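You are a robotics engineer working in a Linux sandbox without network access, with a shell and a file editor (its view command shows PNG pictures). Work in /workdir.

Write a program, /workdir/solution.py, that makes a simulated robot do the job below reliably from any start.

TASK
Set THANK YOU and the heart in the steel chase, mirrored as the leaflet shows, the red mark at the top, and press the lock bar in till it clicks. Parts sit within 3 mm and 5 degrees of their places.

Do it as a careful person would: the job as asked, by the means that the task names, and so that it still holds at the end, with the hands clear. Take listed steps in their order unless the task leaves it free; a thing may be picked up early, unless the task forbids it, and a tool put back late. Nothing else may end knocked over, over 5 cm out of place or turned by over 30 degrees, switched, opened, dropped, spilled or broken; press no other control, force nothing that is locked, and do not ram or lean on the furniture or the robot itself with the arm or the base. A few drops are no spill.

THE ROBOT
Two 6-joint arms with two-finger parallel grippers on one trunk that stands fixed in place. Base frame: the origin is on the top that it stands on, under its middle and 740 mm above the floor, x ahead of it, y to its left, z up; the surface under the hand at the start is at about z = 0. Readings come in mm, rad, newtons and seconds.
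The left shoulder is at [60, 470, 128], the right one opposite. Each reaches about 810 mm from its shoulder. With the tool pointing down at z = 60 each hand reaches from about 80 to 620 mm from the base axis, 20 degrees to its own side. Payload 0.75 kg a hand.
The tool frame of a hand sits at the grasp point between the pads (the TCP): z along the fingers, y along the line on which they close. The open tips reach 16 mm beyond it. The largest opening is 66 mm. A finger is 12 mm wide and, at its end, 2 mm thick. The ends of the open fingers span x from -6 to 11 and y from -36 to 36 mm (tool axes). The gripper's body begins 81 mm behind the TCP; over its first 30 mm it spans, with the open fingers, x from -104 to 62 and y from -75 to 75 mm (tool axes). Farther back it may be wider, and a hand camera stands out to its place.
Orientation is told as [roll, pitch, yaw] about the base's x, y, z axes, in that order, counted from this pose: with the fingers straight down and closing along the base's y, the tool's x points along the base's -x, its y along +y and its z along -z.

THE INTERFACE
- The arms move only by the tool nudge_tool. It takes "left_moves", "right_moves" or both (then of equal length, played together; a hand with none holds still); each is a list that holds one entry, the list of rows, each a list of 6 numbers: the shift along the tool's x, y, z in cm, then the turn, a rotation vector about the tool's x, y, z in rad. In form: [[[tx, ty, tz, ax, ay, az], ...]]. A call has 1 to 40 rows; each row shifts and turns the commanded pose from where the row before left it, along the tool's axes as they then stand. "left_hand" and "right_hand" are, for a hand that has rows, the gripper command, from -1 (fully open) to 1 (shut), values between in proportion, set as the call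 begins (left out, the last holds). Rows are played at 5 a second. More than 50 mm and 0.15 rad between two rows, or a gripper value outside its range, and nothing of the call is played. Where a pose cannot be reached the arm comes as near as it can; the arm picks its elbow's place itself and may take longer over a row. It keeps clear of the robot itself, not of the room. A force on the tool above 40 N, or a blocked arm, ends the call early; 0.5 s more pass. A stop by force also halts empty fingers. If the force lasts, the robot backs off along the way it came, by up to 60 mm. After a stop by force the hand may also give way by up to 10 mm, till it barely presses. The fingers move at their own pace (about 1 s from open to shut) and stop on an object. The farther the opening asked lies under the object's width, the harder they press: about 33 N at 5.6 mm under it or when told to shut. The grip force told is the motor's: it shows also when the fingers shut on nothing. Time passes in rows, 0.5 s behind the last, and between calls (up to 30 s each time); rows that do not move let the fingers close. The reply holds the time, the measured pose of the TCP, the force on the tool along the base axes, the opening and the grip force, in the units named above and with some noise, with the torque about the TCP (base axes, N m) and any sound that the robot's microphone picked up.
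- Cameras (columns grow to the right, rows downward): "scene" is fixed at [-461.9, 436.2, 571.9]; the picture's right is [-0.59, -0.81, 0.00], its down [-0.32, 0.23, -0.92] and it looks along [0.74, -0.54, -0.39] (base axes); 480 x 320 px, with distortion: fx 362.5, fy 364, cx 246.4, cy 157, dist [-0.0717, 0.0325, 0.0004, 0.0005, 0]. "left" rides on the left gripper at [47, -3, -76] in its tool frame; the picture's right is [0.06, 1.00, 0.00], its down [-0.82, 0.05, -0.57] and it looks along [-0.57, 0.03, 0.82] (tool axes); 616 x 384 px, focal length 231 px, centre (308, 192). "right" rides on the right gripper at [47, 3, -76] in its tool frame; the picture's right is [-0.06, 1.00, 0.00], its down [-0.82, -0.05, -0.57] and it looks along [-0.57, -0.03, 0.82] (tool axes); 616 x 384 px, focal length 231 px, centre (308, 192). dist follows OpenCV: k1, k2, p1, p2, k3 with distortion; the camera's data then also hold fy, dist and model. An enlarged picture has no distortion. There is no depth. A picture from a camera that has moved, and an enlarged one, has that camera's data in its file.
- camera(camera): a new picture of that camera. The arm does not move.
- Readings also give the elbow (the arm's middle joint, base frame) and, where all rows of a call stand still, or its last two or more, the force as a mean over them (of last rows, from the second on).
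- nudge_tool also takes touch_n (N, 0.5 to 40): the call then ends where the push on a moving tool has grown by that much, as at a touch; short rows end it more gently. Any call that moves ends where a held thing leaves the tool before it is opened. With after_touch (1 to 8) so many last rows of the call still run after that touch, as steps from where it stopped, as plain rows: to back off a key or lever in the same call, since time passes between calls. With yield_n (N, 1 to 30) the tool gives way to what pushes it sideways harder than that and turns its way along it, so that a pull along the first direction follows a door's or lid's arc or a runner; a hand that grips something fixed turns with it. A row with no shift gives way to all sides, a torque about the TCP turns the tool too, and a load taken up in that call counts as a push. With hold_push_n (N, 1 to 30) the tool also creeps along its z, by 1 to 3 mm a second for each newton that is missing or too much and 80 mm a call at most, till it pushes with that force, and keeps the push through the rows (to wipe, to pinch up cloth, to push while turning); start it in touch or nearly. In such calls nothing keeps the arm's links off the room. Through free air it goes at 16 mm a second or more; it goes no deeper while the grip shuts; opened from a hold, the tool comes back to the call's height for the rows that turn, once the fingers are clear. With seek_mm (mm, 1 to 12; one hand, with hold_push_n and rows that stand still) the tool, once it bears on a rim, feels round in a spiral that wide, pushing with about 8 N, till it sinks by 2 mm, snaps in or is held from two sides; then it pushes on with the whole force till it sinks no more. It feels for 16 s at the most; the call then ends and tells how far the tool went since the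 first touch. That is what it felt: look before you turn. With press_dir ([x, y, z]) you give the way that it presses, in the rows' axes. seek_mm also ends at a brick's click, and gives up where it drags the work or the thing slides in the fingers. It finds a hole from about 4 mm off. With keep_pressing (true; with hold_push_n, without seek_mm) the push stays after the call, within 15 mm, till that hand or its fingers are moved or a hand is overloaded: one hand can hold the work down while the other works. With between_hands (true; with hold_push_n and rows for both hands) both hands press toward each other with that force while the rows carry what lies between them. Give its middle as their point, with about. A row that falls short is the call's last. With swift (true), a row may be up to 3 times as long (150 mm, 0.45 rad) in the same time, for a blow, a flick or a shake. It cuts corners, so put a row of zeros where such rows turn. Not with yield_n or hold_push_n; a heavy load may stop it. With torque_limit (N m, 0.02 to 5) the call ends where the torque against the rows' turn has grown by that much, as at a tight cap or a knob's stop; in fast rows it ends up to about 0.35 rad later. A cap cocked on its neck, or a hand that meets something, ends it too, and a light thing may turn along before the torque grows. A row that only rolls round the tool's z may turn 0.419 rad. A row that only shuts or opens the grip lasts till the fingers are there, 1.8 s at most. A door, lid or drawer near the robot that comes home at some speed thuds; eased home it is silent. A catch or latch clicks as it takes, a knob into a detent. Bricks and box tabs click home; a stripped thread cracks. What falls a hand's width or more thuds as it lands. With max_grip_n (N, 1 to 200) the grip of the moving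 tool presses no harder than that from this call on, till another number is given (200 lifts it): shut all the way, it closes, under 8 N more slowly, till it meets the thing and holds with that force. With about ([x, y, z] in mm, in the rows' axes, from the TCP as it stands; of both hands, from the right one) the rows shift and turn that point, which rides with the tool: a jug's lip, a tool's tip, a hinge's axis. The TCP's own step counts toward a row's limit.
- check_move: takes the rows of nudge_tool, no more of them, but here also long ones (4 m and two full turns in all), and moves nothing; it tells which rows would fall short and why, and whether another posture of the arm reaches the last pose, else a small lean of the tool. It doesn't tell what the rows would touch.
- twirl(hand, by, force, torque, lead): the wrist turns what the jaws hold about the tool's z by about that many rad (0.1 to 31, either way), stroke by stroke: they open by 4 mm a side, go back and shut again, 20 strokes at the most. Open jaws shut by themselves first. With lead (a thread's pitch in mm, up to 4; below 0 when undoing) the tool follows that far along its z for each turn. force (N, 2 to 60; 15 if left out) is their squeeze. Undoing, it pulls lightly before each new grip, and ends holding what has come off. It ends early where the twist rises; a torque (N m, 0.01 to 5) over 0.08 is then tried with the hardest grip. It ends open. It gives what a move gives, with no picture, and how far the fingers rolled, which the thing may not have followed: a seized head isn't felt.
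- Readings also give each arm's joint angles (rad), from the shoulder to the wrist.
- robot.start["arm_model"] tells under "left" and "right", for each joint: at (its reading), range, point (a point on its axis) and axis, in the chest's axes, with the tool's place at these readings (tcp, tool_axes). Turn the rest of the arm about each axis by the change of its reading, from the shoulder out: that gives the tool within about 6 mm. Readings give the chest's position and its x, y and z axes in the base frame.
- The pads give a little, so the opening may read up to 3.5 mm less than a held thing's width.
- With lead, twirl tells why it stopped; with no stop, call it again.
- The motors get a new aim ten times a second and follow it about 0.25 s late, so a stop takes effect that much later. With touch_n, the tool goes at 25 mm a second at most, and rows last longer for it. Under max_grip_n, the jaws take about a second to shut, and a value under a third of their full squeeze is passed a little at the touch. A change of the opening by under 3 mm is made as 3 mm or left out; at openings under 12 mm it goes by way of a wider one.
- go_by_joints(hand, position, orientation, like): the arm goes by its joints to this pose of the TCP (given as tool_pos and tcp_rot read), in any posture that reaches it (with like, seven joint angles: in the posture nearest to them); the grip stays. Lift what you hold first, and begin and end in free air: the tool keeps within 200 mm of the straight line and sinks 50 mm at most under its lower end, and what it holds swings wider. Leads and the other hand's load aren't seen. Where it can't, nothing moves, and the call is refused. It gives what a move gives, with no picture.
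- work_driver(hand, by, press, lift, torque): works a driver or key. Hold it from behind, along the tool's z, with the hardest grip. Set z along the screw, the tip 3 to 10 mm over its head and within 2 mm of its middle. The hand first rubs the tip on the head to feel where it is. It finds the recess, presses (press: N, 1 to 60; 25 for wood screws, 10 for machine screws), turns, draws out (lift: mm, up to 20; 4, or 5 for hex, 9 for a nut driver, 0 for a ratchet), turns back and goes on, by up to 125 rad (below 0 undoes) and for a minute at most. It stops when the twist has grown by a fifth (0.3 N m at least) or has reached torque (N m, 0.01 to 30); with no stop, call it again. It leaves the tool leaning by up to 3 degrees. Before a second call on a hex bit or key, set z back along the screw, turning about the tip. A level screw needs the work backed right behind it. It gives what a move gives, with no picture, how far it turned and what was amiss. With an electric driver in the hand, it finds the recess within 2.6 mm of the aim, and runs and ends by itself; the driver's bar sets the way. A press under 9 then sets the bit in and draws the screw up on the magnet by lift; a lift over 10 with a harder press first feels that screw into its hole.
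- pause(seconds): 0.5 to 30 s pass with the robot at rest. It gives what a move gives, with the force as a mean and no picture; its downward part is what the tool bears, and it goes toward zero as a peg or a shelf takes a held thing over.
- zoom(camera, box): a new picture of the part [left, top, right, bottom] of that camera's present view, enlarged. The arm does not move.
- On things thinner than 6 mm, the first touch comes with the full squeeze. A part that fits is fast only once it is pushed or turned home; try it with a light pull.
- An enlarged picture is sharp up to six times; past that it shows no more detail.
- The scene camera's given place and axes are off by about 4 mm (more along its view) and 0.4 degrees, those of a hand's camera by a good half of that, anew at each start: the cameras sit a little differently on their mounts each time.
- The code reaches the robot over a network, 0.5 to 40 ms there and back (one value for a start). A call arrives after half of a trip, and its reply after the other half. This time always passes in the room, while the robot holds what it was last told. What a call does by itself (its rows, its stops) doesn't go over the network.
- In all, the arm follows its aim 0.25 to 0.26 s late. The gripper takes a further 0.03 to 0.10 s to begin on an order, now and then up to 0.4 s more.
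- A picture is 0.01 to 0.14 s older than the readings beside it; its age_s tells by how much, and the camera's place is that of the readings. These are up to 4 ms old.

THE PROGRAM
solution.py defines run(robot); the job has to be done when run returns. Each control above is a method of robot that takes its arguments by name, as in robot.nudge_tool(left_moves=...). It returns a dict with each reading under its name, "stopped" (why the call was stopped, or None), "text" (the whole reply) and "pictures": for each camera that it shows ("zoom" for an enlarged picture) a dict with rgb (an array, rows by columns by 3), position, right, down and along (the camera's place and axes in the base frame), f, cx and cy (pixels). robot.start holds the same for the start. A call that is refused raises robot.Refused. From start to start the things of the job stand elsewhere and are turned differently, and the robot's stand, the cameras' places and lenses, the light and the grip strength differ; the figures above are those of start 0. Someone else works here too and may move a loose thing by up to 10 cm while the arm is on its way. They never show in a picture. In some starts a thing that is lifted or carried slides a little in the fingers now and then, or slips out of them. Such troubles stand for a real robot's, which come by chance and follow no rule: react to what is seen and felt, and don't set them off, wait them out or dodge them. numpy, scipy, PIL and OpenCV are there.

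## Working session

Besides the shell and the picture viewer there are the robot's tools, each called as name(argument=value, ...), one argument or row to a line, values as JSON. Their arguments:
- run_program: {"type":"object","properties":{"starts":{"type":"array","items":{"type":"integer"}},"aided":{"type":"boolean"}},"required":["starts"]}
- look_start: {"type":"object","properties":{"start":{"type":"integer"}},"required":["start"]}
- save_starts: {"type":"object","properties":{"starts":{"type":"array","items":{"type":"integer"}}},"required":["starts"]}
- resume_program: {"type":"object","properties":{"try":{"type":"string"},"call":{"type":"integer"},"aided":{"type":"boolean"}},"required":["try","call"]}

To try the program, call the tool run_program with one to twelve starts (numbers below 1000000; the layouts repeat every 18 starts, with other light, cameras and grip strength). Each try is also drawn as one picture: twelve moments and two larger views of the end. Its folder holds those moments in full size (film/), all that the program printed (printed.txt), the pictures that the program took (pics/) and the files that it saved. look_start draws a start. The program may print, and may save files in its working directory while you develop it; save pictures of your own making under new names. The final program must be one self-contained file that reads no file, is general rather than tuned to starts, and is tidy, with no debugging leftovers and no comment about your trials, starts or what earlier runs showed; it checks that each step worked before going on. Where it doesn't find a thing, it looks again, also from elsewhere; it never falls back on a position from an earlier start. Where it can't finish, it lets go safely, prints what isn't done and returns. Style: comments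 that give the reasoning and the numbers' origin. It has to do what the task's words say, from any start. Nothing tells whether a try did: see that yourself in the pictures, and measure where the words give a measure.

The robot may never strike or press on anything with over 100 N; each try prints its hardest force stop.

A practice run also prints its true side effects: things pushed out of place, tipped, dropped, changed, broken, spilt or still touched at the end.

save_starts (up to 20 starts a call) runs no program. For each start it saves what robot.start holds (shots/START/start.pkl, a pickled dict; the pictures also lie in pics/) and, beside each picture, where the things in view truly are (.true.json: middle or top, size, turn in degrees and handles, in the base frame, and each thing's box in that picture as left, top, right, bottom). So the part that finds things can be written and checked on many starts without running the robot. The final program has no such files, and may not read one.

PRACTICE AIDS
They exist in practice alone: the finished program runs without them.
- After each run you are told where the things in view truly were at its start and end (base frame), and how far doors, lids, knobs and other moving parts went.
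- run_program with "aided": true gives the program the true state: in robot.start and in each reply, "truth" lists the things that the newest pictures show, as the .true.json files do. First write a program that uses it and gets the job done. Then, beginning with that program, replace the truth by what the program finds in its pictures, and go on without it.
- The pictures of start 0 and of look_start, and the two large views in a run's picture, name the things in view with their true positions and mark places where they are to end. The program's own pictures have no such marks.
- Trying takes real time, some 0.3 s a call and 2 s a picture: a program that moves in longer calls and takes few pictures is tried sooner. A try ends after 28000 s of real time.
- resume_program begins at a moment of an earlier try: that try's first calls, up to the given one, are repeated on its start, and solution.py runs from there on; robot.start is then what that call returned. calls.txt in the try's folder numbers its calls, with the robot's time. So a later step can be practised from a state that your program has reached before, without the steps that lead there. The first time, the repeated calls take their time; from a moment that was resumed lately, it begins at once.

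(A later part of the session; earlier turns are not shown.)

```bash
cd /workdir && cat src/*.py > solution.py && wc solution.py && python -m py_compile solution.py && cat solution.py | sed -n 1,420p
```

```text
 1813 11338 87890 solution.py
"""Set THANK YOU and the heart in the steel chase, and press the lock bar in till it clicks.

The arms read and follow their commands some millimetres off, while the parts have about one
millimetre of play. So the hand cameras first calibrate the arms on the chase, and measure each
part again just before it is taken and just before it is set. The last millimetres are found by
touch, by pushing each part against its neighbours. After every part the chase is looked at, and
whatever has moved, slipped or fallen over is sought, stood up and set anew.
"""

import re
from collections import namedtuple

import cv2
import numpy as np
from scipy.spatial.transform import Rotation

# ----------------------------------------------------------------------------
# Frames. A pose is a 4 x 4 matrix (mm); most helpers also take stacks of them.
# ----------------------------------------------------------------------------

X, Y, Z = np.eye(3)
DEG = np.pi / 180


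def frame(rot=np.eye(3), pos=(0, 0, 0)):
    rot, pos = np.asarray(rot, float), np.asarray(pos, float)
    pose = np.zeros(np.broadcast_shapes(rot.shape[:-2], pos.shape[:-1]) + (4, 4))
    pose[..., :3, :3], pose[..., :3, 3], pose[..., 3, 3] = rot, pos, 1
    return pose


def turn(vec):
    """Rotation matrix of a rotation vector."""
    vec = np.asarray(vec, float)
    return Rotation.from_rotvec(vec.reshape(-1, 3)).as_matrix().reshape(vec.shape + (3,))


def spin(axis, angle):
    """The pose that turns by the angle about the axis."""
    return frame(turn(np.multiply.outer(angle, axis)))


def shift(vec):
    return frame(pos=vec)


def apply(pose, points):
    """Points (n x 3) of the pose's own frame, in the frame outside."""
    return np.asarray(points) @ pose[..., :3, :3].swapaxes(-1, -2) + pose[..., None, :3, 3]


def nudged(pose, step):
    """The pose shifted by step[:3] and turned in place by step[3:], both in outer axes."""
    return frame(turn(step[..., 3:]) @ pose[..., :3, :3], pose[..., :3, 3] + step[..., :3])


def gap(start, end):
    """The step that nudges start into end."""
    rot = Rotation.from_matrix(end[..., :3, :3] @ start[..., :3, :3].swapaxes(-1, -2))
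    return np.concatenate([end[..., :3, 3] - start[..., :3, 3], rot.as_rotvec()], -1)


def squared(rot):
    """The rotation matrix nearest to one that is rounded or estimated."""
    u, _, v = np.linalg.svd(rot)
    return u @ v


def unit(vec):
    return vec / norm(vec, axis=-1, keepdims=True)


def spread(mm, deg, axes=np.eye(3)):
    """Covariance of a step, from its standard deviations along and about the axes."""
    root = np.kron(np.eye(2), axes) * np.r_[np.ones(3) * mm, np.ones(3) * deg * DEG]
    return root @ root.T


inv, norm = np.linalg.inv, np.linalg.norm


# ----------------------------------------------------------------------------
# The kit. All sizes are in mm, measured in enlarged hand-camera pictures.
# A part's frame lies in the middle of its foot: x along its row, y toward the
# top of the print, z up. The chase's frame has the same axes, y to the red mark.
# ----------------------------------------------------------------------------

FLOOR, RIM = 6.0, 17.0            # the chase's floor and rim above its foot
INSIDE = (56.2, 50.1)             # half of its cavity
OUTSIDE = (72.0, 66.0)
BODY, FACE = 21.5, 23.3           # a block's wooden body and the top of its raised type
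BOARD = 9.0                       # the board's thickness; the bench is at z = 0

PIXELS_PER_MM = 10                # of the drawings of the type


def corners(low, high):
    return np.array([[x, y, z] for x in (low[0], high[0]) for y in (low[1], high[1])
                     for z in (low[2], high[2])], float)


def rectangle(x0, x1, y0, y1):
    return [(x0, y0), (x1, y0), (x1, y1), (x0, y1)]


def mirrored(half):
    return half + [(-x, y) for x, y in half[::-1]]


def arc(radius, centre_y, first, last):
    angles = np.linspace(first, last, 19) * DEG
    return list(zip(radius * np.cos(angles), centre_y + radius * np.sin(angles)))


def heart_outline():
    """The usual heart curve, scaled to the type's 33 x 28 mm."""
    t = np.linspace(0, 2 * np.pi, 90)
    y = 13 * np.cos(t) - 5 * np.cos(2 * t) - 2 * np.cos(3 * t) - np.cos(4 * t)
    return list(zip(16.6 * np.sin(t) ** 3, np.interp(y, (y.min(), y.max()), (-14, 14))))


# Each block's width and the outlines of its type as seen from above (so mirrored);
# a second outline is a hole.
TYPE = {
    "T": (19.0, [mirrored([(7, 14), (7, 9.4), (2.3, 9.4), (2.3, -14)])]),
    "H": (22.0, [mirrored([(4.2, 2.85), (4.2, 14), (8.8, 14), (8.8, -14), (4.2, -14),
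                           (4.2, -1.75)])]),
    "A": (25.0, [mirrored([(2.4, 14), (10.3, -11.8), (10.3, -14), (6.2, -14), (4.4, -8.4)]),
                 [(0, 5.6), (2.9, -3.8), (-2.9, -3.8)]]),
    "N": (23.0, [[(-9.3, 14), (-9.3, -14), (-4.6, -14), (4.7, 3.8), (4.7, -14), (9.3, -14),
                  (9.3, 14), (4.6, 14), (-4.7, -3.8), (-4.7, 14)]]),
    "K": (21.0, [[(-8.4, 14), (-0.6, 2), (-8.4, -13.2), (-8.4, -14), (-3.6, -14), (2.4, -2.4),
                  (3.7, -4), (3.7, -14), (8.3, -14), (8.3, 14), (3.7, 14), (3.7, 4), (-3, 14)]]),
    "Y": (24.0, [mirrored([(0, 4.2), (5.2, 14), (9.9, 14), (9.9, 12.8), (2.3, -1.6),
                           (2.3, -14)])]),
    "O": (23.5, [arc(r, 4.45, 0, 180) + arc(r, -4.45, 180, 360) for r in (9.55, 4.95)]),
    "U": (20.5, [[(-8.1, 14)] + arc(8.1, -5.9, 180, 360) + [(8.1, 14), (3.5, 14)]
                 + arc(3.5, -5.9, 360, 180) + [(-3.5, 14)]]),
    "heart": (42.0, [heart_outline()]),
}


Ink = namedtuple("Ink", "centre root grid drawing")


class Shape:
    """A thing's solid boxes, and points along the edges that a camera may see of it."""

    def __init__(self, name, boxes, spacing):
        self.name, self.spacing = name, spacing
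        self.boxes = np.array(boxes, float).reshape(-1, 2, 3)
        self.corners = np.array([corners(*box) for box in self.boxes]).reshape(-1, 3)
        self.edges = np.zeros((0, 14))

    def add_edge(self, start, end, face_a, face_b, both=False, dark=0, least=1):
        """An edge shows when either of its faces is turned to the camera (or both are).

        dark is 1 where the picture is darker to the edge's left, as seen from above.
        """
        start, end = np.array(start, float), np.array(end, float)
        count = max(least, round(norm(end - start) / self.spacing))
        points = start + np.outer((np.arange(count) + 0.5) / count, end - start)
        rest = np.r_[unit(end - start), face_a, face_b, both, dark]
        self.edges = np.vstack([self.edges, np.c_[points, np.tile(rest, (count, 1))]])

    def add_box_edges(self, box):
        """A bar's short edges alone tell its length and so its distance: they get extra points."""
        for along in range(3):
            a, b = (along + 1) % 3, (along + 2) % 3
            for i in (0, 1):
                for j in (0, 1):
                    ends = box.copy()
                    ends[:, a], ends[:, b] = box[i, a], box[j, b]
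                    self.add_edge(*ends, np.eye(3)[a] * (2 * i - 1), np.eye(3)[b] * (2 * j - 1),
                                  least=14)

    def add_flat(self, outline, height):
        for start, end in zip(outline, outline[1:] + outline[:1]):
            self.add_edge((*start, height), (*end, height), Z, Z)


class Part(Shape):
    """A loose part with its place in the chase (two, if half a turn leaves it the same).

    hold is the height above its foot at which the fingertips take it to set it there.
    """

    def __init__(self, name, boxes, spacing, place, reversible, hold):
        super().__init__(name, boxes, spacing)
        self.places = shift((*place, FLOOR)) @ spin(Z, np.pi * np.arange(1 + reversible))
        self.hold = hold
        self.size = np.ptp(self.corners, axis=0)
        self.middle = Z * self.size[2] / 2
        self.ink = None
        self.body = Shape(name, boxes, spacing)         # the same without its type
        for box in self.boxes:
            self.body.add_box_edges(box)
        self.edges = self.body.edges

    def add_type(self, outlines):
        """The type's walls are as dark as its top: a wall in view moves the edge to its foot."""
        drawing = np.zeros((40 * PIXELS_PER_MM, 50 * PIXELS_PER_MM), np.uint8)
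        for hole, outline in enumerate(outlines):
            outline = np.array(outline, float)
            cv2.fillPoly(drawing, [np.round((outline + (25, 20)) * PIXELS_PER_MM).astype(int)],
                         1 - hole)
            if (cv2.contourArea(outline.astype(np.float32), True) < 0) != hole:
                outline = outline[::-1]
            for start, end in zip(outline, np.roll(outline, -1, 0)):
                if norm(end - start) > 0.5:
                    wall = np.cross(np.r_[unit(end - start), 0], Z)
                    self.add_edge((*start, BODY), (*end, BODY), Z, wall, True, 1)
                    self.add_edge((*start, FACE), (*end, FACE), Z, -wall, True, 1)
        # For naming a dark blot: the type's centre and spread, and a 1.5 mm grid over the
        # block's top.
        inked = np.argwhere(drawing)[:, ::-1] / PIXELS_PER_MM - (25, 20)
        half = self.size[0] / 2 - 0.8
        grid = np.mgrid[-half:half:complex(0, round(half / 0.75)), -15.2:15.2:21j].reshape(2, -1).T
        self.ink = Ink(inked.mean(0), np.linalg.cholesky(np.cov(inked.T)), grid,
                       cv2.GaussianBlur(drawing.astype(np.float32), (0, 0), 0.5 * PIXELS_PER_MM))

    def ink_at(self, points):
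        """The share of ink at these points (x, y) of the block's top."""
        return sample(self.ink.drawing, (points + (25, 20)) * PIXELS_PER_MM)


def make_row(names, y):
    """Mirrored, a row reads from the right: its first block stands at +x. Rows are 110 long."""
    parts, x = [], 55.0
    for name in names:
        width, outlines = TYPE[name]
        # The fingertips stay clear of the rim and of the spacer, 11 and 13 mm over the floor.
        part = Part(name, [((-width / 2, -16, 0), (width / 2, 16, BODY))], 1.5,
                    (x - width / 2, y), name in "NO", 14.5)
        part.add_type(outlines)
        parts.append(part)
        x -= width
    return parts


def make_chase():
    (ix, iy), (ox, oy) = INSIDE, OUTSIDE
    chase = Shape("chase", [((-ox, -oy, 0), (ox, oy, FLOOR)),
                            ((-ox, -oy, 0), (-ix, oy, RIM)), ((ix, -oy, 0), (ox, oy, RIM)),
                            ((-ox, -oy, 0), (ox, -iy, RIM)), ((-ox, iy, 0), (ox, oy, RIM))], 3.0)
    chase.add_flat(rectangle(-ox, ox, -oy, oy), RIM)
    chase.add_flat(rectangle(-56.5, 56.5, -50.15, 50.15), RIM)    # a small bevel widens it
    chase.add_flat(rectangle(-20.2, 20.2, 51.9, 64.2), RIM)       # the red mark
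    chase.add_flat([(-5.8, 53.6), (5.8, 53.6), (0, 63)], RIM)     # its white arrow
    return chase


class Fingers(Shape):
    """The fingertips' outline in the tool's frame, as the hand's own camera sees it."""

    def __init__(self, opening):
        super().__init__("fingers", [], 1.5)
        for side in (1, -1):
            line = np.array([(-10, 2.3, -9), (-1.25, -0.17, 15.8), (8.8, -0.17, 16),
                             (8.8, 1.4, 16), (12.6, 10.6, -4)])
            line[:, 1] = side * (line[:, 1] + opening / 2)
            for start, end in zip(line, line[1:]):
                self.add_edge(start, end, -Z, -Z)


def finger_hull(opening, side):
    """Corners of one finger, from its tip to 75 mm behind it, in the tool's frame."""
    points = np.array([(-1.3, 0, 16), (8.8, 0, 16), (-1.3, 1.6, 16), (8.8, 1.6, 16),
                       (-28, 7, -59), (23, 7, -59), (-28, 37, -59), (23, 37, -59)], float)
    points[:, 1] = side * (points[:, 1] + opening / 2)
    return points


# From the red mark down, 32 + 18 + 32 + 16 mm lie in the 100 mm of the cavity.
CHASE = make_chase()
SPACER = Part("spacer", [((-55.5, -9, 0), (55.5, 9, 13))], 3.5, (0, 8), True, 7.0)
# The brass bar's rounded edges make it look 0.8 mm narrower than its 16 mm.
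LOCK = Part("lock bar", [((-55.5, -7.6, 0), (55.5, 7.6, 11)),
                         ((-15.8, -5.7, 11), (15.8, 5.7, 37.7))], 3.5, (0, -41), True, 25.5)
# In the leaflet's order.
PARTS = make_row("THANK", 33) + [SPACER] + make_row(["Y", "O", "U", "heart"], -17) + [LOCK]
BLOCKS = [part for part in PARTS if part.ink]


# ----------------------------------------------------------------------------
# Vision: a shape's edges are laid over a picture and pulled onto the edges there.
# ----------------------------------------------------------------------------

# A fitted pose, its covariance, the share of the edges in view that the picture bears
# out, and the length (mm) of the edges in view.
Fit = namedtuple("Fit", "pose cov score seen")
NO_FIT = Fit(np.eye(4), np.eye(6), 0.0, 0.0)

# Fixed draws from a normal distribution, with which a pose's uncertainty is searched.
DRAWS = np.random.default_rng(0).normal(size=(900, 6)) * np.linspace(0, 1.5, 900)[:, None] ** 0.3


def best_of(*fits):
    return max(fits, key=lambda fit: fit.score)


def sample(image, pixels):
    """The image between its pixels; pixels is any stack of (column, row)."""
    flat = pixels.reshape(len(pixels), -1, 2).astype(np.float32)
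    values = cv2.remap(image, flat, None, cv2.INTER_LINEAR, borderMode=cv2.BORDER_REPLICATE)
    return values.reshape(pixels.shape[:-1] + image.shape[2:])


class Picture:
    """A hand-camera picture with the camera's pose; the hand's own fingers are masked."""

    def __init__(self, data, motors, pose, fingers):
        self.motors, self.pose, self.f = motors, pose, data["f"]
        self.centre = np.array([data["cx"], data["cy"]]) - 0.5
        self.lab = cv2.cvtColor(data["rgb"].astype(np.float32) / 255, cv2.COLOR_RGB2Lab)
        self.chroma = norm(self.lab[..., 1:], axis=2)
        # Type is both dark and grey; wood, even in shade, and the mat are neither.
        self.light = cv2.GaussianBlur(self.lab[..., 0] + 0.8 * self.chroma, (0, 0), 0.5)
        self.blurs = {}
        self.mask = np.zeros(self.chroma.shape, np.uint8)
        for points in fingers:
            outline = cv2.convexHull(np.round(self.project(points)).astype(np.int32))
            cv2.fillConvexPoly(self.mask, outline, 1)
            cv2.polylines(self.mask, [outline], True, 1, round(self.f / 40))

    def blurred(self, sigma):
        sigma = round(sigma * 4) / 4
        if sigma not in self.blurs:
            self.blurs[sigma] = cv2.GaussianBlur(self.lab, (0, 0), sigma)
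        return self.blurs[sigma]

    def project(self, points):
        local = (points - self.pose[:3, 3]) @ self.pose[:3, :3]
        return local[..., :2] / np.maximum(local[..., 2:], 1) * self.f + self.centre

    def rays(self, pixels):
        flat = (np.asarray(pixels) - self.centre) / self.f
        return unit(np.insert(flat, 2, 1, axis=-1)) @ self.pose[:3, :3].T

    def on_level(self, pixels, height):
        """Where the pixels' rays meet a level plane; far away for rays that don't go down."""
        eye, rays = self.pose[:3, 3], self.rays(pixels)
        return eye + rays * (eye[2] - height) / np.maximum(-rays[..., 2:], 0.01)

    def clear(self, pixels, shape=None):
        """Which pixels are within the picture and, unless these are sought, off the fingers."""
        inside = ((pixels > 2) & (pixels < np.array(self.mask.shape[::-1]) - 3)).all(-1)
        return inside & ((sample(self.mask, pixels) == 0) | isinstance(shape, Fingers))

    def scale(self, point):
        """Pixels per mm at a point."""
        return self.f / max((point - self.pose[:3, 3]) @ self.pose[:3, 2], 20)


def behind(points, eye, things):
    """Which points are hidden from the eye by the boxes of the (shape, pose) pairs."""
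    hidden = np.zeros(len(points), bool)
    for shape, pose in things:
        start = apply(inv(pose), points)
        way = apply(inv(pose), [eye]) - start + 1e-9
        for low, high in shape.boxes:       # shrunk, so that a box's own edges stay in view
            a, b = (low + 0.4 - start) / way, (high - 0.4 - start) / way
            enter, leave = np.minimum(a, b).max(1), np.maximum(a, b).min(1)
            hidden |= (leave > np.maximum(enter, 0)) & (enter < 1)
    return hidden


def edges_in_view(pic, shape, pose, others):
    edges = shape.edges
    to_eye = apply(inv(pose), [pic.pose[:3, 3]]) - edges[:, :3]
    a, b = (to_eye * edges[:, 6:9]).sum(1) > 0, (to_eye * edges[:, 9:12]).sum(1) > 0
    edges = edges[np.where(edges[:, 12] > 0, a & b, a | b)]
    return edges[~behind(apply(pose, edges[:, :3]), pic.pose[:3, 3], [(shape, pose), *others])]


def edge_pixels(pic, edges, pose):
    """The edge points in the picture, and the unit normals there (to the edges' right)."""
    pixels = pic.project(apply(pose, edges[:, :3]))
    along = unit(pic.project(apply(pose, edges[:, :3] + 0.01 * edges[:, 3:6])) - pixels + 1e-12)
    return pixels, along[..., ::-1] * (-1, 1)


def find_edges(pic, pixels, normals, dark, reach):
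    """Along each normal, the offset and contrast of the best edge within reach pixels."""
    step = max(reach / 8, 0.4)
    offsets = np.arange(-10, 11) * step
    across = pixels[:, None, None] + offsets[:, None, None] * normals[:, None, None]
    along = np.arange(-1, 2)[:, None] * (normals[:, ::-1] * (1, -1))[:, None, None]
    profile = sample(pic.blurred(max(0.75, 0.8 * step)), across + along * max(1, step)).mean(2)
    slope = (profile[:, 2:] - profile[:, :-2]) / (2 * min(step, 1))
    contrast = norm(slope, axis=2)
    # The type's edges count only where they run from dark to light.
    contrast = np.where(dark[:, None] > 0, np.maximum(slope[..., 0], 0), contrast)
    before, peak, after = contrast[:, :-2], contrast[:, 1:-1], contrast[:, 2:]
    merit = np.sqrt(peak) * np.exp(-0.5 * (offsets[2:-2] / reach) ** 2)
    merit *= (peak >= before) & (peak > after)
    best = np.arange(len(pixels)), merit.argmax(1)
    bend = np.minimum(before[best] - 2 * peak[best] + after[best], -1e-6)
    fine = np.clip(0.5 * (before[best] - after[best]) / bend, -1, 1)
    return offsets[2:-2][best[1]] + step * fine, peak[best] * (merit[best] > 0)


def refine(pic, shape, pose, prior, cov, others=(), reach=3.0):
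    """Robust least squares on the edges from pose on, held by the prior and its covariance.

    reach is how far (mm) the edges are looked for at first; it shrinks to half a mm.
    """
    scale, stiffness = pic.scale(pose[:3, 3]), inv(cov)
    last = max(2.0, 0.5 * scale)
    for window in np.geomspace(max(reach * scale, last), last, 5):
        edges = edges_in_view(pic, shape, pose, others)
        if len(edges):
            edges = edges[pic.clear(edge_pixels(pic, edges, pose)[0], shape)]
        if len(edges) < 12:
            return NO_FIT
        pixels, normals = edge_pixels(pic, edges, pose)
        offset, contrast = find_edges(pic, pixels, normals, edges[:, 13], window)
        found = pixels + normals * offset[:, None]
        # Grain gives contrasts up to 0.7; points under 4 px apart tell nothing new.
        trust = np.clip((contrast - 0.7) / 1.5, 0, 1)
```

```bash
cd /workdir && sed -n 420,900p solution.py
```

```text
        trust = np.clip((contrast - 0.7) / 1.5, 0, 1)
        noise = window / 4
        for _ in range(3):
            points = apply(pose, edges[:, :3])
            local = (points - pic.pose[:3, 3]) @ pic.pose[:3, :3]
            error = ((found - pic.project(points)) * normals).sum(1)
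            pull = np.c_[normals, -(normals * local[:, :2]).sum(1) / local[:, 2]]
            pull = (pull * pic.f / local[:, 2:]) @ pic.pose[:3, :3].T
            jacobian = np.c_[pull, np.cross(points - pose[:3, 3], pull)]
            weight = trust * min(1, shape.spacing * scale / 4) / (2 * noise) ** 2
            weight = weight / (1 + (error / noise) ** 2) ** 2
            normal = jacobian.T @ (jacobian * weight[:, None]) + stiffness
            pose = nudged(pose, np.linalg.solve(
                normal, jacobian.T @ (weight * error) + stiffness @ gap(pose, prior)))
    score = (trust * (abs(error) < 0.45 * last)).mean()
    return Fit(pose, inv(normal), score, len(edges) * shape.spacing)


def track(pic, shape, prior, cov, others=()):
    """Find a shape whose pose is roughly known: try poses all over cov, refine the best."""
    edges = edges_in_view(pic, shape, prior, others)
    if len(edges) < 12:
        return NO_FIT
    edges = edges[::1 + len(edges) // 120]
    poses = nudged(prior, DRAWS @ np.linalg.cholesky(cov).T)
    pixels, normals = edge_pixels(pic, edges, poses)
    # The blur bridges the gaps between the tried poses.
    scatter = np.median(norm(pixels - pixels[0], axis=2))
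    sigma = np.clip(scatter / 8, 1, 6)
    slopes = [sample(cv2.Sobel(pic.blurred(sigma), -1, *d) * sigma / 8, pixels)
              for d in ((1, 0), (0, 1))]
    square = ((slopes[0] * normals[..., :1] + slopes[1] * normals[..., 1:]) ** 2).sum(2)
    agree = (square / ((slopes[0] ** 2 + slopes[1] ** 2).sum(2) + 8)) ** 2
    merit = np.where(pic.clear(pixels, shape), agree, 0.1).mean(1) - 0.002 * (DRAWS ** 2).sum(1)
    reach = max(2.0, 3 * sigma / pic.scale(prior[:3, 3]))
    fits = [refine(pic, shape, poses[i], prior, cov, others, reach) for i in np.argsort(-merit)[:4]]
    return best_of(*fits)


def blots(pic, masks, smallest, largest, on_bench):
    """The pixels of each connected patch of the masks whose size (mm2) and place can be right."""
    for mask in masks:
        count, labels, stats, centres = cv2.connectedComponentsWithStats(
            (mask & (pic.mask == 0)).astype(np.uint8))
        for i in np.flatnonzero(stats[1:, cv2.CC_STAT_AREA] > 15) + 1:
            point = pic.on_level(centres[i], 20)
            area = stats[i, cv2.CC_STAT_AREA] / pic.scale(point) ** 2
            if smallest < area < largest and on_bench(point):
                left, top, width, height = stats[i, :4]
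                patch = labels[top:top + height, left:left + width] == i
                yield np.argwhere(patch)[:, ::-1] + (left, top)


def resting(pic, part, rot, pixel, point):
    """The pose with this rotation that shows the part's point at the pixel, lying on the bench."""
    height = BOARD / 2 + (rot @ point)[2] - (part.corners @ rot[2]).min()
    return frame(rot, pic.on_level(pixel, height) - rot @ point)


def guess_blocks(pic, wanted, on_bench):
    """Name dark blots by their shape, whatever the slant, and guess the blocks' poses.

    The map that gives a type the blot's centre and spread is fixed but for one turn, so
    only that is searched. Its foreshortening tells the slant, up to a mirror image.
    """
    usual = np.median(pic.light[pic.mask == 0])
    levels = [pic.light < usual * share for share in (0.3, 0.42, 0.54, 0.66, 0.78, 0.9)]
    turns = spin(Z, np.arange(0, 360, 6) * DEG)[:, :2, :2] * (1, -1)
    for blot in blots(pic, levels, 40, 1100, on_bench):
        centre, root = blot.mean(0), np.linalg.cholesky(np.cov(blot.T) + np.eye(2) / 12)
        ray = pic.rays(centre)
        per_pixel = (pic.rays(centre + np.eye(2)) - ray).T
        distance = norm(pic.on_level(centre, 22) - pic.pose[:3, 3])
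        for part in BLOCKS:
            middle, own_root, grid, _ = part.ink
            maps = root @ turns @ inv(own_root)
            sizes = np.linalg.svd(per_pixel @ maps, compute_uv=False) * distance
            maps = maps[(abs(sizes[:, 0] - 1.05) < 0.3) & (sizes[:, 1] > 0.25)]
            if part not in wanted or not len(maps):
                continue
            seen = sample(pic.light, centre + (grid - middle) @ maps.swapaxes(1, 2))
            likeness = likeness_of(seen, part.ink_at(grid))
            if likeness.max() < 0.55:
                continue
            flat = per_pixel @ maps[likeness.argmax()]
            _, (long, short), (_, slant) = np.linalg.svd(flat, full_matrices=False)
            depth = np.outer(ray, slant) * np.sqrt(1 - (short / long) ** 2)
            for axes in (flat / long + depth, flat / long - depth):
                rot = squared(np.c_[axes, np.cross(*axes.T)])
                if rot[2, 2] > -0.4:
                    yield likeness.max(), part, resting(pic, part, rot, centre, np.r_[middle, FACE])


def stretch(pic, blot, height):
    """A blot's direction, length and width on a level plane, and the pixel of its middle."""
    points = pic.on_level(blot, height)[:, :2].astype(np.float32)
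    centre, (a, b), angle = cv2.minAreaRect(points)
    return (angle + 90 * (b > a)) * DEG, max(a, b), min(a, b), pic.project(np.r_[centre, height])


def red_blots(pic, on_bench):
    """The lock bar's handle and the chase's mark are the only strong red on the bench."""
    a, b = pic.lab[..., 1], pic.lab[..., 2]
    return blots(pic, [(a > 24) & (b < 1.15 * a)], 120, 2000, on_bench)


def guess_spacer(pic, on_bench):
    """The spacer is a long patch of a brown that is redder than the bench and the blocks."""
    soft = pic.blurred(1)
    hue = np.arctan2(soft[..., 2], soft[..., 1]) / DEG
    masks = [(hue > 15) & (hue < top) & (pic.chroma > 10) for top in (58, 66, 74, 100)]
    for blot in blots(pic, masks, 900, 4000, on_bench):
        yaw, length, _, pixel = stretch(pic, blot, 15)
        if 95 < length < 135:
            for roll in (0, 90 * DEG):
                rot = (spin(Z, yaw) @ spin(X, roll))[:3, :3]
                yield 1.0, SPACER, resting(pic, SPACER, rot, pixel, SPACER.middle)


def guess_lock(pic, on_bench):
    """From a red patch, the brass body is sought all round: yellow, and 111 mm long."""
    soft = pic.blurred(1)
    yellow = np.clip(soft[..., 2] - abs(soft[..., 1]), 0, 45)
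    body = np.mgrid[-50:50:21j, 0:1, 5.5:6].reshape(3, -1).T
    for blot in red_blots(pic, on_bench):
        for roll in (0, 94 * DEG):          # on its side it tips onto the handle
            rots = (spin(Z, np.arange(0, 360, 4) * DEG) @ spin(X, roll))[:, :3, :3]
            poses = np.array([resting(pic, LOCK, rot, blot.mean(0), 24.5 * Z) for rot in rots])
            merit = sample(yellow, pic.project(apply(poses, body))).mean(1)
            if merit.max() > 12:
                yield 1.0, LOCK, poses[merit.argmax()]


def guess_chase(pic, on_bench):
    """The red mark runs along the chase's top wall, 58 mm from its middle."""
    for blot in red_blots(pic, on_bench):
        yaw, _, _, pixel = stretch(pic, blot, BOARD + RIM)
        for angle in (yaw, yaw + np.pi):
            yield shift(pic.on_level(pixel, BOARD + RIM)) @ spin(Z, angle) @ shift((0, -58, -RIM))


def levelled(part, pose, pivot=None):
    """The pose turned about a point of the part (its middle) till it rests on its lowest face."""
    rot, pivot = pose[:3, :3], part.middle if pivot is None else pivot
    axis = abs(rot[2]).argmax()
    up = rot[:, axis] * np.sign(rot[2, axis])
    if part is LOCK and axis == 1:
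        up = unit(up - np.tan(4 * DEG) * rot[:, 2])
    across = np.cross(up, Z)
    rot = turn(across * np.arccos(min(up[2], 1)) / max(norm(across), 1e-9)) @ rot
    return frame(rot, apply(pose, [pivot])[0] - rot @ pivot)


def likeness_of(seen, ink):
    """The correlation (along the last axis) of darkness in the picture with the share of ink."""
    seen, ink = (unit(v - v.mean(-1, keepdims=True) + 1e-6) for v in (seen, ink))
    return -(seen * ink).sum(-1)


def faces(pic, pose):
    """Whether a block at this pose shows its type to the camera, slanting 70 degrees at most."""
    return unit(pic.pose[:3, 3] - pose[:3, 3] - BODY * pose[:3, 2]) @ pose[:3, 2] > 0.34


def looks_right(pic, part, pose, others=()):
    """How like the part the surfaces at this pose look, up to 1; edges alone can deceive."""
    if part.ink:
        points = apply(pose, np.insert(part.ink.grid, 2, BODY, axis=1))
    else:
        points = apply(pose, np.mgrid[-50:50:21j, 0:1, 6:7].reshape(3, -1).T)
    pixels = pic.project(points)
    shown = pic.clear(pixels) & ~behind(points, pic.pose[:3, 3], others)
    if shown.mean() < 0.5 or (part.ink and not faces(pic, pose)):
        return 0.0
    if part.ink:
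        # A ray is dark if it meets the type at any height; the lens blurs by about a pixel.
        rays = pic.rays(pixels[shown, None] + rectangle(-1, 1, -1, 1)) @ pose[:3, :3]
        eye = apply(inv(pose), [pic.pose[:3, 3]])[0]
        ink = np.max([part.ink_at(eye[:2] + rays[..., :2] * (height - eye[2]) / rays[..., 2:])
                      for height in np.linspace(BODY, FACE, 3)], axis=0)
        return likeness_of(sample(pic.light, pixels[shown]), ink.mean(1))
    # The spacer's hue is about 60 degrees, that of brass about 80.
    _, a, b = np.median(sample(pic.lab, pixels)[shown], axis=0)
    return float(30 < np.arctan2(b, a) / DEG < 73 if part is SPACER else b > 2 * abs(a))


def settle(pic, part, guess, others=()):
    """Fit a part from a rough guess: flat on a face, unless a slant fits clearly better."""
    def fitted(start, cov):
        fit = refine(pic, part, start, start, cov, others)
        if 0.3 < fit.score < 0.8 or not part.ink:       # it may have stuck halfway
            fit = best_of(fit, track(pic, part, fit.pose, np.minimum(cov, spread(4, 6)), others))
        return fit

    if not part.ink:
        guess = track(pic, part, guess, spread((4, 4, 6), (3, 3, 7)), others).pose
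    free = fitted(guess, spread(8, 15))
    level = levelled(part, free.pose if free.score > 0.6 else guess, part.size[2] * Z)
    flat = fitted(level, spread(8, (0.7, 0.7, 15)))
    return flat if flat.score > free.score - 0.08 else free


def merit_of(pic, part, fit, others=()):
    """A fit's score, cut where the look is wrong: the right type gives over 0.9, others less."""
    likeness = looks_right(pic, part, fit.pose, others)
    return fit.score * np.clip((likeness - 0.7) / 0.25, 0, 1.2) * min(fit.seen / 200, 1)


def detect(pic, wanted, on_bench, things=()):
    """Everything that may be one of the wanted parts, as (merit, part, fit), the best first."""
    guesses = list(guess_blocks(pic, wanted, on_bench))
    if SPACER in wanted:
        guesses += guess_spacer(pic, on_bench)
    if LOCK in wanted:
        guesses += guess_lock(pic, on_bench)
    found, tried = [], []
    for _, part, guess in sorted(guesses, key=lambda guess: -guess[0]):
        steps = [gap(guess, pose) for other, pose in tried if other is part]
        if len(steps) > 5 or any(norm(s[:3]) < 5 and norm(s[3:]) < 0.2 for s in steps):
            continue
        tried.append((part, guess))
        others = [(other, pose) for other, pose in things if other is not part]
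        fits = [settle(pic, part, guess, others)]
        if part.name == "H":                # its bar sits 0.55 mm high, which tells its top
            fits.append(settle(pic, part, fits[0].pose @ spin(Z, np.pi), others))
        found += [(merit_of(pic, part, fit, others), part, fit) for fit in fits]
    return sorted(found, key=lambda entry: -entry[0])


def plain_blocks(pic, wanted, on_bench, things):
    """What may be a wanted block that doesn't show its type, as (score, part, pose).

    Its top face is a rectangle that is lighter or redder than what lies round it.
    """
    masks = [image > level for image in (pic.light, pic.blurred(1.5)[..., 1])
             for level in np.linspace(*np.percentile(image[pic.mask == 0], (30, 99.8)), 16)]
    # Face down, on its side or on its end, each either way along the rectangle.
    rests = spin(Z, np.array([[0], [90 * DEG]])) @ frame(turn(90 * DEG * np.array([2 * X, Y, X])))
    tried = []
    for blot in blots(pic, masks, 330, 2000, on_bench):
        yaw, length, width, pixel = stretch(pic, blot, 25)
        place = pic.on_level(pixel, 25)
        if (length > 60 or width < 15 or len(blot) / pic.scale(place) ** 2 < 0.7 * length * width
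                or any(norm(place - old) < 2 for old in tried)):
            continue
        tried.append(place)
        for part in wanted:
            for rot in (spin(Z, yaw) @ rests)[..., :3, :3].reshape(-1, 3, 3):
                top = part.middle + rot[2] * (abs(rot[2]) @ part.size) / 2
                guess = resting(pic, part, rot, pixel, top)
                fit = refine(pic, part.body, guess, guess, spread(6, (2, 2, 10)), things)
                if fit.seen > 100 and room(apply(fit.pose, [part.middle]), things) > 5:
                    yield fit.score, part, fit.pose


# ----------------------------------------------------------------------------
# The arms. Lengths and ranges are those of robot.start["arm_model"]; the six
# angles are waist, shoulder, elbow, forearm roll, wrist pitch and wrist roll.
# ----------------------------------------------------------------------------

UPPER_ARM, FOREARM, HAND = np.array([60.0, 0, 300]), 300.0, 199.8
UPPER, CRANK = norm(UPPER_ARM), np.arctan2(60, 300)
TOOL_DOWN = np.diag([-1.0, 1, -1])      # the tool's axes at roll, pitch and yaw 0


def forward(shoulder, q):
    upper = shift(shoulder) @ spin(Z, q[..., 0]) @ spin(Y, q[..., 1]) @ shift(UPPER_ARM)
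    wrist = upper @ spin(Y, q[..., 2]) @ shift(FOREARM * Z)
    return wrist @ spin(Z, q[..., 3]) @ spin(Y, q[..., 4]) @ spin(Z, q[..., 5]) @ shift(HAND * Z)


def backward(shoulder, pose):
    """Joint angles, elbow up, for a tool pose; out of reach the elbow comes out straight."""
    wrist = pose[..., :3, 3] - HAND * pose[..., :3, 2] - shoulder
    waist = np.arctan2(wrist[..., 1], wrist[..., 0])
    cosine = ((wrist ** 2).sum(-1) - UPPER ** 2 - FOREARM ** 2) / (2 * UPPER * FOREARM)
    bend = np.arccos(np.clip(cosine, -1, 1))
    lift = (np.arctan2(norm(wrist[..., :2], axis=-1), wrist[..., 2]) - CRANK
            - np.arctan2(FOREARM * np.sin(bend), UPPER + FOREARM * np.cos(bend)))
    hand = spin(Y, -lift - bend - CRANK) @ spin(Z, -waist) @ pose
    return np.stack([waist, lift, bend + CRANK, np.arctan2(hand[..., 1, 2], hand[..., 0, 2]),
                     np.arccos(np.clip(hand[..., 2, 2], -1, 1)),
                     np.arctan2(hand[..., 2, 1], -hand[..., 2, 0])], -1)


def levers(q):
    """How far (m) the wrist stands out from the shoulder and from the elbow."""
    fore = FOREARM * np.sin(q[..., 1] + q[..., 2])
    return (UPPER * np.sin(q[..., 1] + CRANK) + fore) / 1000, fore / 1000


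class Halted(Exception):
    """A move was cut short, so what follows it must be planned anew."""


class Unfinished(Exception):
    """The job can't be carried on."""


class Arm:
    """One arm with its camera, moved in true poses although its motors read and follow badly."""

    def __init__(self, robot, side):
        self.robot, self.side, self.reply = robot, side, robot.start
        self.shoulder = np.add(robot.start["arm_model"][side]["point"][1],
                               robot.start["chest position"])
        self.given_mount = inv(self.read_pose()) @ camera_pose(robot.start["pictures"][side])
        # What the pictures teach: six joint offsets, the sag of shoulder and elbow for each
        # metre of lever, and the camera's true seat on its mount.
        self.errors = np.zeros(14)
        self.goal = self.motors()           # the joint angles last aimed at
        self.command = None                 # the commanded pose; None while it isn't known
        self.drag = np.zeros(6)             # each joint's last direction, from -1 to 1
        self.trim = np.zeros(6)             # what corrections have added to the command
        self.learnt = np.zeros((2, 6))      # this arm's own lag: its middle and half its width
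        self.shunned = []                   # joint angles at which something failed
        self.clicked = False                # whether a catch was heard while it moved

    def order(self, control, **arguments):
        self.reply = getattr(self.robot, control)(**arguments)
        self.clicked |= bool(re.search("heard:.*(snap|click)", self.reply["text"]))

    def read(self, name):
        return self.reply[f"{self.side}_{name}"]

    def read_pose(self):
        rot = Rotation.from_euler("xyz", self.read("tcp_rot")).as_matrix()
        return frame(rot @ TOOL_DOWN, self.read("tool_pos"))

    def motors(self):
        return backward(self.shoulder, self.read_pose())

    @staticmethod
    def offsets(q, errors):
        sag = np.stack(levers(q), -1) * errors[..., 6:8]
        return errors[..., :6] + sag @ np.eye(6)[1:3]

    def pose_at(self, q, errors=None):
        """The true tool pose at these motor angles."""
        errors = self.errors if errors is None else errors
        return forward(self.shoulder, q + self.offsets(q, errors))

    def motors_for(self, pose):
        q = backward(self.shoulder, pose)
        return q - self.offsets(q - self.errors[:6], self.errors)

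    def mount(self, errors=None):
        """The camera's true pose in the tool's frame."""
        return nudged(self.given_mount, (self.errors if errors is None else errors)[..., 8:])

    @property
    def pose(self):
        return self.pose_at(self.motors())

    @property
    def aim(self):
        return self.pose_at(self.goal)

    @property
    def opening(self):
        return self.read("gripper_width")

    def strain(self, pose):
        """What a tool pose costs: infinite out of range, more as the arm nears full stretch."""
        q = self.motors_for(pose)
        stretch = norm(pose[..., :3, 3] - HAND * pose[..., :3, 2] - self.shoulder, axis=-1)
        # The ranges are cut by about 0.1 rad, which leaves room for the lag and for corrections.
        fine = ((q > (-2.0, -1.2, 0.55, -1.6, 0.4, -2.85))
                & (q < (2.0, 1.12, 2.75, 1.6, 2.1, 2.85))).all(-1)
        fine &= norm(pose[..., :2, 3] - self.shoulder[:2], axis=-1) > 150
        cost = (np.maximum(stretch - 530, 0) / 35) ** 2 + np.maximum(abs(q[..., 5]) - 2.5, 0) * 3
        for other in self.shunned:
            cost = cost + 8 * (abs(q - other).max(-1) < 0.15)
        return np.where(fine, cost, np.inf)

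    def shun(self, pose):
        """Something failed at this tool pose, so for a while prefer other ways."""
        self.shunned = self.shunned[-7:] + [self.motors_for(pose)]

    def lag(self, q, drag):
        """How far (rad) each joint rests behind its command after moving in direction drag.

        The middle is sag and the width is friction, both measured in free moves to and fro. The
        shoulder bears the most, and its share grows with the wrist's lever.
        """
        lever = levers(q)[0]
        middle = np.array([0, -50 * lever, -6, 0, -2, 0]) / 1000 + self.learnt[0]
        width = np.array([2, 11 + 19 * lever, 7, 2, 3, 3]) / 1000 + self.learnt[1]
        return middle + width * drag

    def play(self, angles, opening=None, rest=2):
        """Send the joints through these angles, one set a row, with their lag made up for."""
        if self.command is None:
            self.anchor()
        commands = [self.command]
        for q in angles:
            self.drag = np.clip(self.drag + (q - self.goal) / 0.0015, -1, 1)
            self.trim *= np.exp(-abs(q - self.goal)[:3].max() / 0.15)
            self.goal = q
            commands.append(forward(self.shoulder, q + self.lag(q, self.drag) + self.trim))
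        self.command = commands[-1]
        rows = as_rows(commands) + [[0.0] * 6] * rest
        grip = {} if opening is None else {f"{self.side}_hand": max(1 - float(opening) / 33, -1)}
        for first in range(0, len(rows), 40):
            self.order("nudge_tool", **{f"{self.side}_moves": [rows[first:first + 40]]}, **grip)
            if self.reply["stopped"]:
                self.shun(self.aim)
                self.command, self.goal = None, self.motors()
                raise Halted(self.reply["stopped"])

    def anchor(self):
        """Rows are relative, so make the command known: give one pose outright, a little higher."""
        before, here = self.motors(), self.read_pose()
        inward = unit((self.shoulder - here[:3, 3]) * (1, 1, 0))
        for step in (25 * Z, 25 * Z + 15 * inward, 40 * Z + 40 * inward):
            pose = shift(step) @ here
            angles = Rotation.from_matrix(pose[:3, :3] @ TOOL_DOWN).as_euler("xyz")
            try:
                self.order("go_by_joints", hand=self.side, position=pose[:3, 3].tolist(),
                           orientation=angles.tolist(), like=self.read("joint angles"))
            except self.robot.Refused:
                continue
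            self.goal = self.motors()
            if self.reply["stopped"]:
                raise Halted(self.reply["stopped"])
            self.command, self.drag, self.trim = pose, np.sign(self.goal - before), np.zeros(6)
            return
        raise Unfinished(f"the {self.side} arm can't get away from where it stands")

    def between(self, start, end, count):
        """Poses on the straight line; the hand turns the way its joints can, however far."""
        poses = self.pose_at(np.linspace(*self.motors_for(np.array([start, end])), count + 1))
        poses[:, :3, 3] = np.linspace(start[:3, 3], end[:3, 3], count + 1)
        return poses[1:]

    def go(self, *poses, pace=35.0, opening=None, rest=2):
        """Move through the poses, by at most pace mm and 0.13 rad a row."""
        if self.command is None:
            self.anchor()
        angles, start = [], self.aim
        for end in poses:
            swing = norm(np.diff(self.motors_for(np.array([start, end])), axis=0))
            count = int(max(norm(gap(start, end)[:3]) / pace, swing / 0.13)) + 1
            angles += list(self.motors_for(self.between(start, end, count)))
            start = end
        self.play(angles, opening, rest)

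    def arrive(self, *poses, within=1.5, **options):
        """Go, then correct by the readings till the tool is within so many mm. Free air only.

        What is missed after a long move teaches the lag, and after a step back its width.
        """
        before = self.motors()
        self.go(*poses, **options)
        miss = np.clip(self.goal - self.motors(), -0.01, 0.01) * (abs(self.goal - before) > 0.02)
        self.learn(0.1 * miss, 0.1 * miss * self.drag)
        for _ in range(3):
            error = gap(self.pose, self.aim)
            if norm(error[:3]) < within and norm(error[3:]) < within * DEG:
                break
            miss, drag = np.clip(self.goal - self.motors(), -0.02, 0.02), self.drag
            self.drag = np.clip(drag + miss / 0.0012, -1, 1)
            self.trim += 0.7 * miss
            self.play([self.goal])
            left = np.clip(self.goal - self.motors() - 0.3 * miss, -0.01, 0.01)
            self.learn(np.zeros(6), 0.12 * left * (self.drag - drag))

    def bear_down(self, pose, pace):
        """Go to a pose that may be in touch with things; tells how high over it the tool stays.

        Friction alone can hold the soft arm up by 6 mm. A command as much deeper overcomes that.
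        """
        self.go(pose, pace=pace)
        high = gap(pose, self.pose)[2]
        if high > 4:
            self.go(shift(-min(high, 8) * Z) @ pose, pace=3)
        return gap(pose, self.pose)[2]

    def learn(self, middle, width):
        """Amend the lag for later moves, leaving the present command as it is."""
        self.learnt += (middle, width)
```

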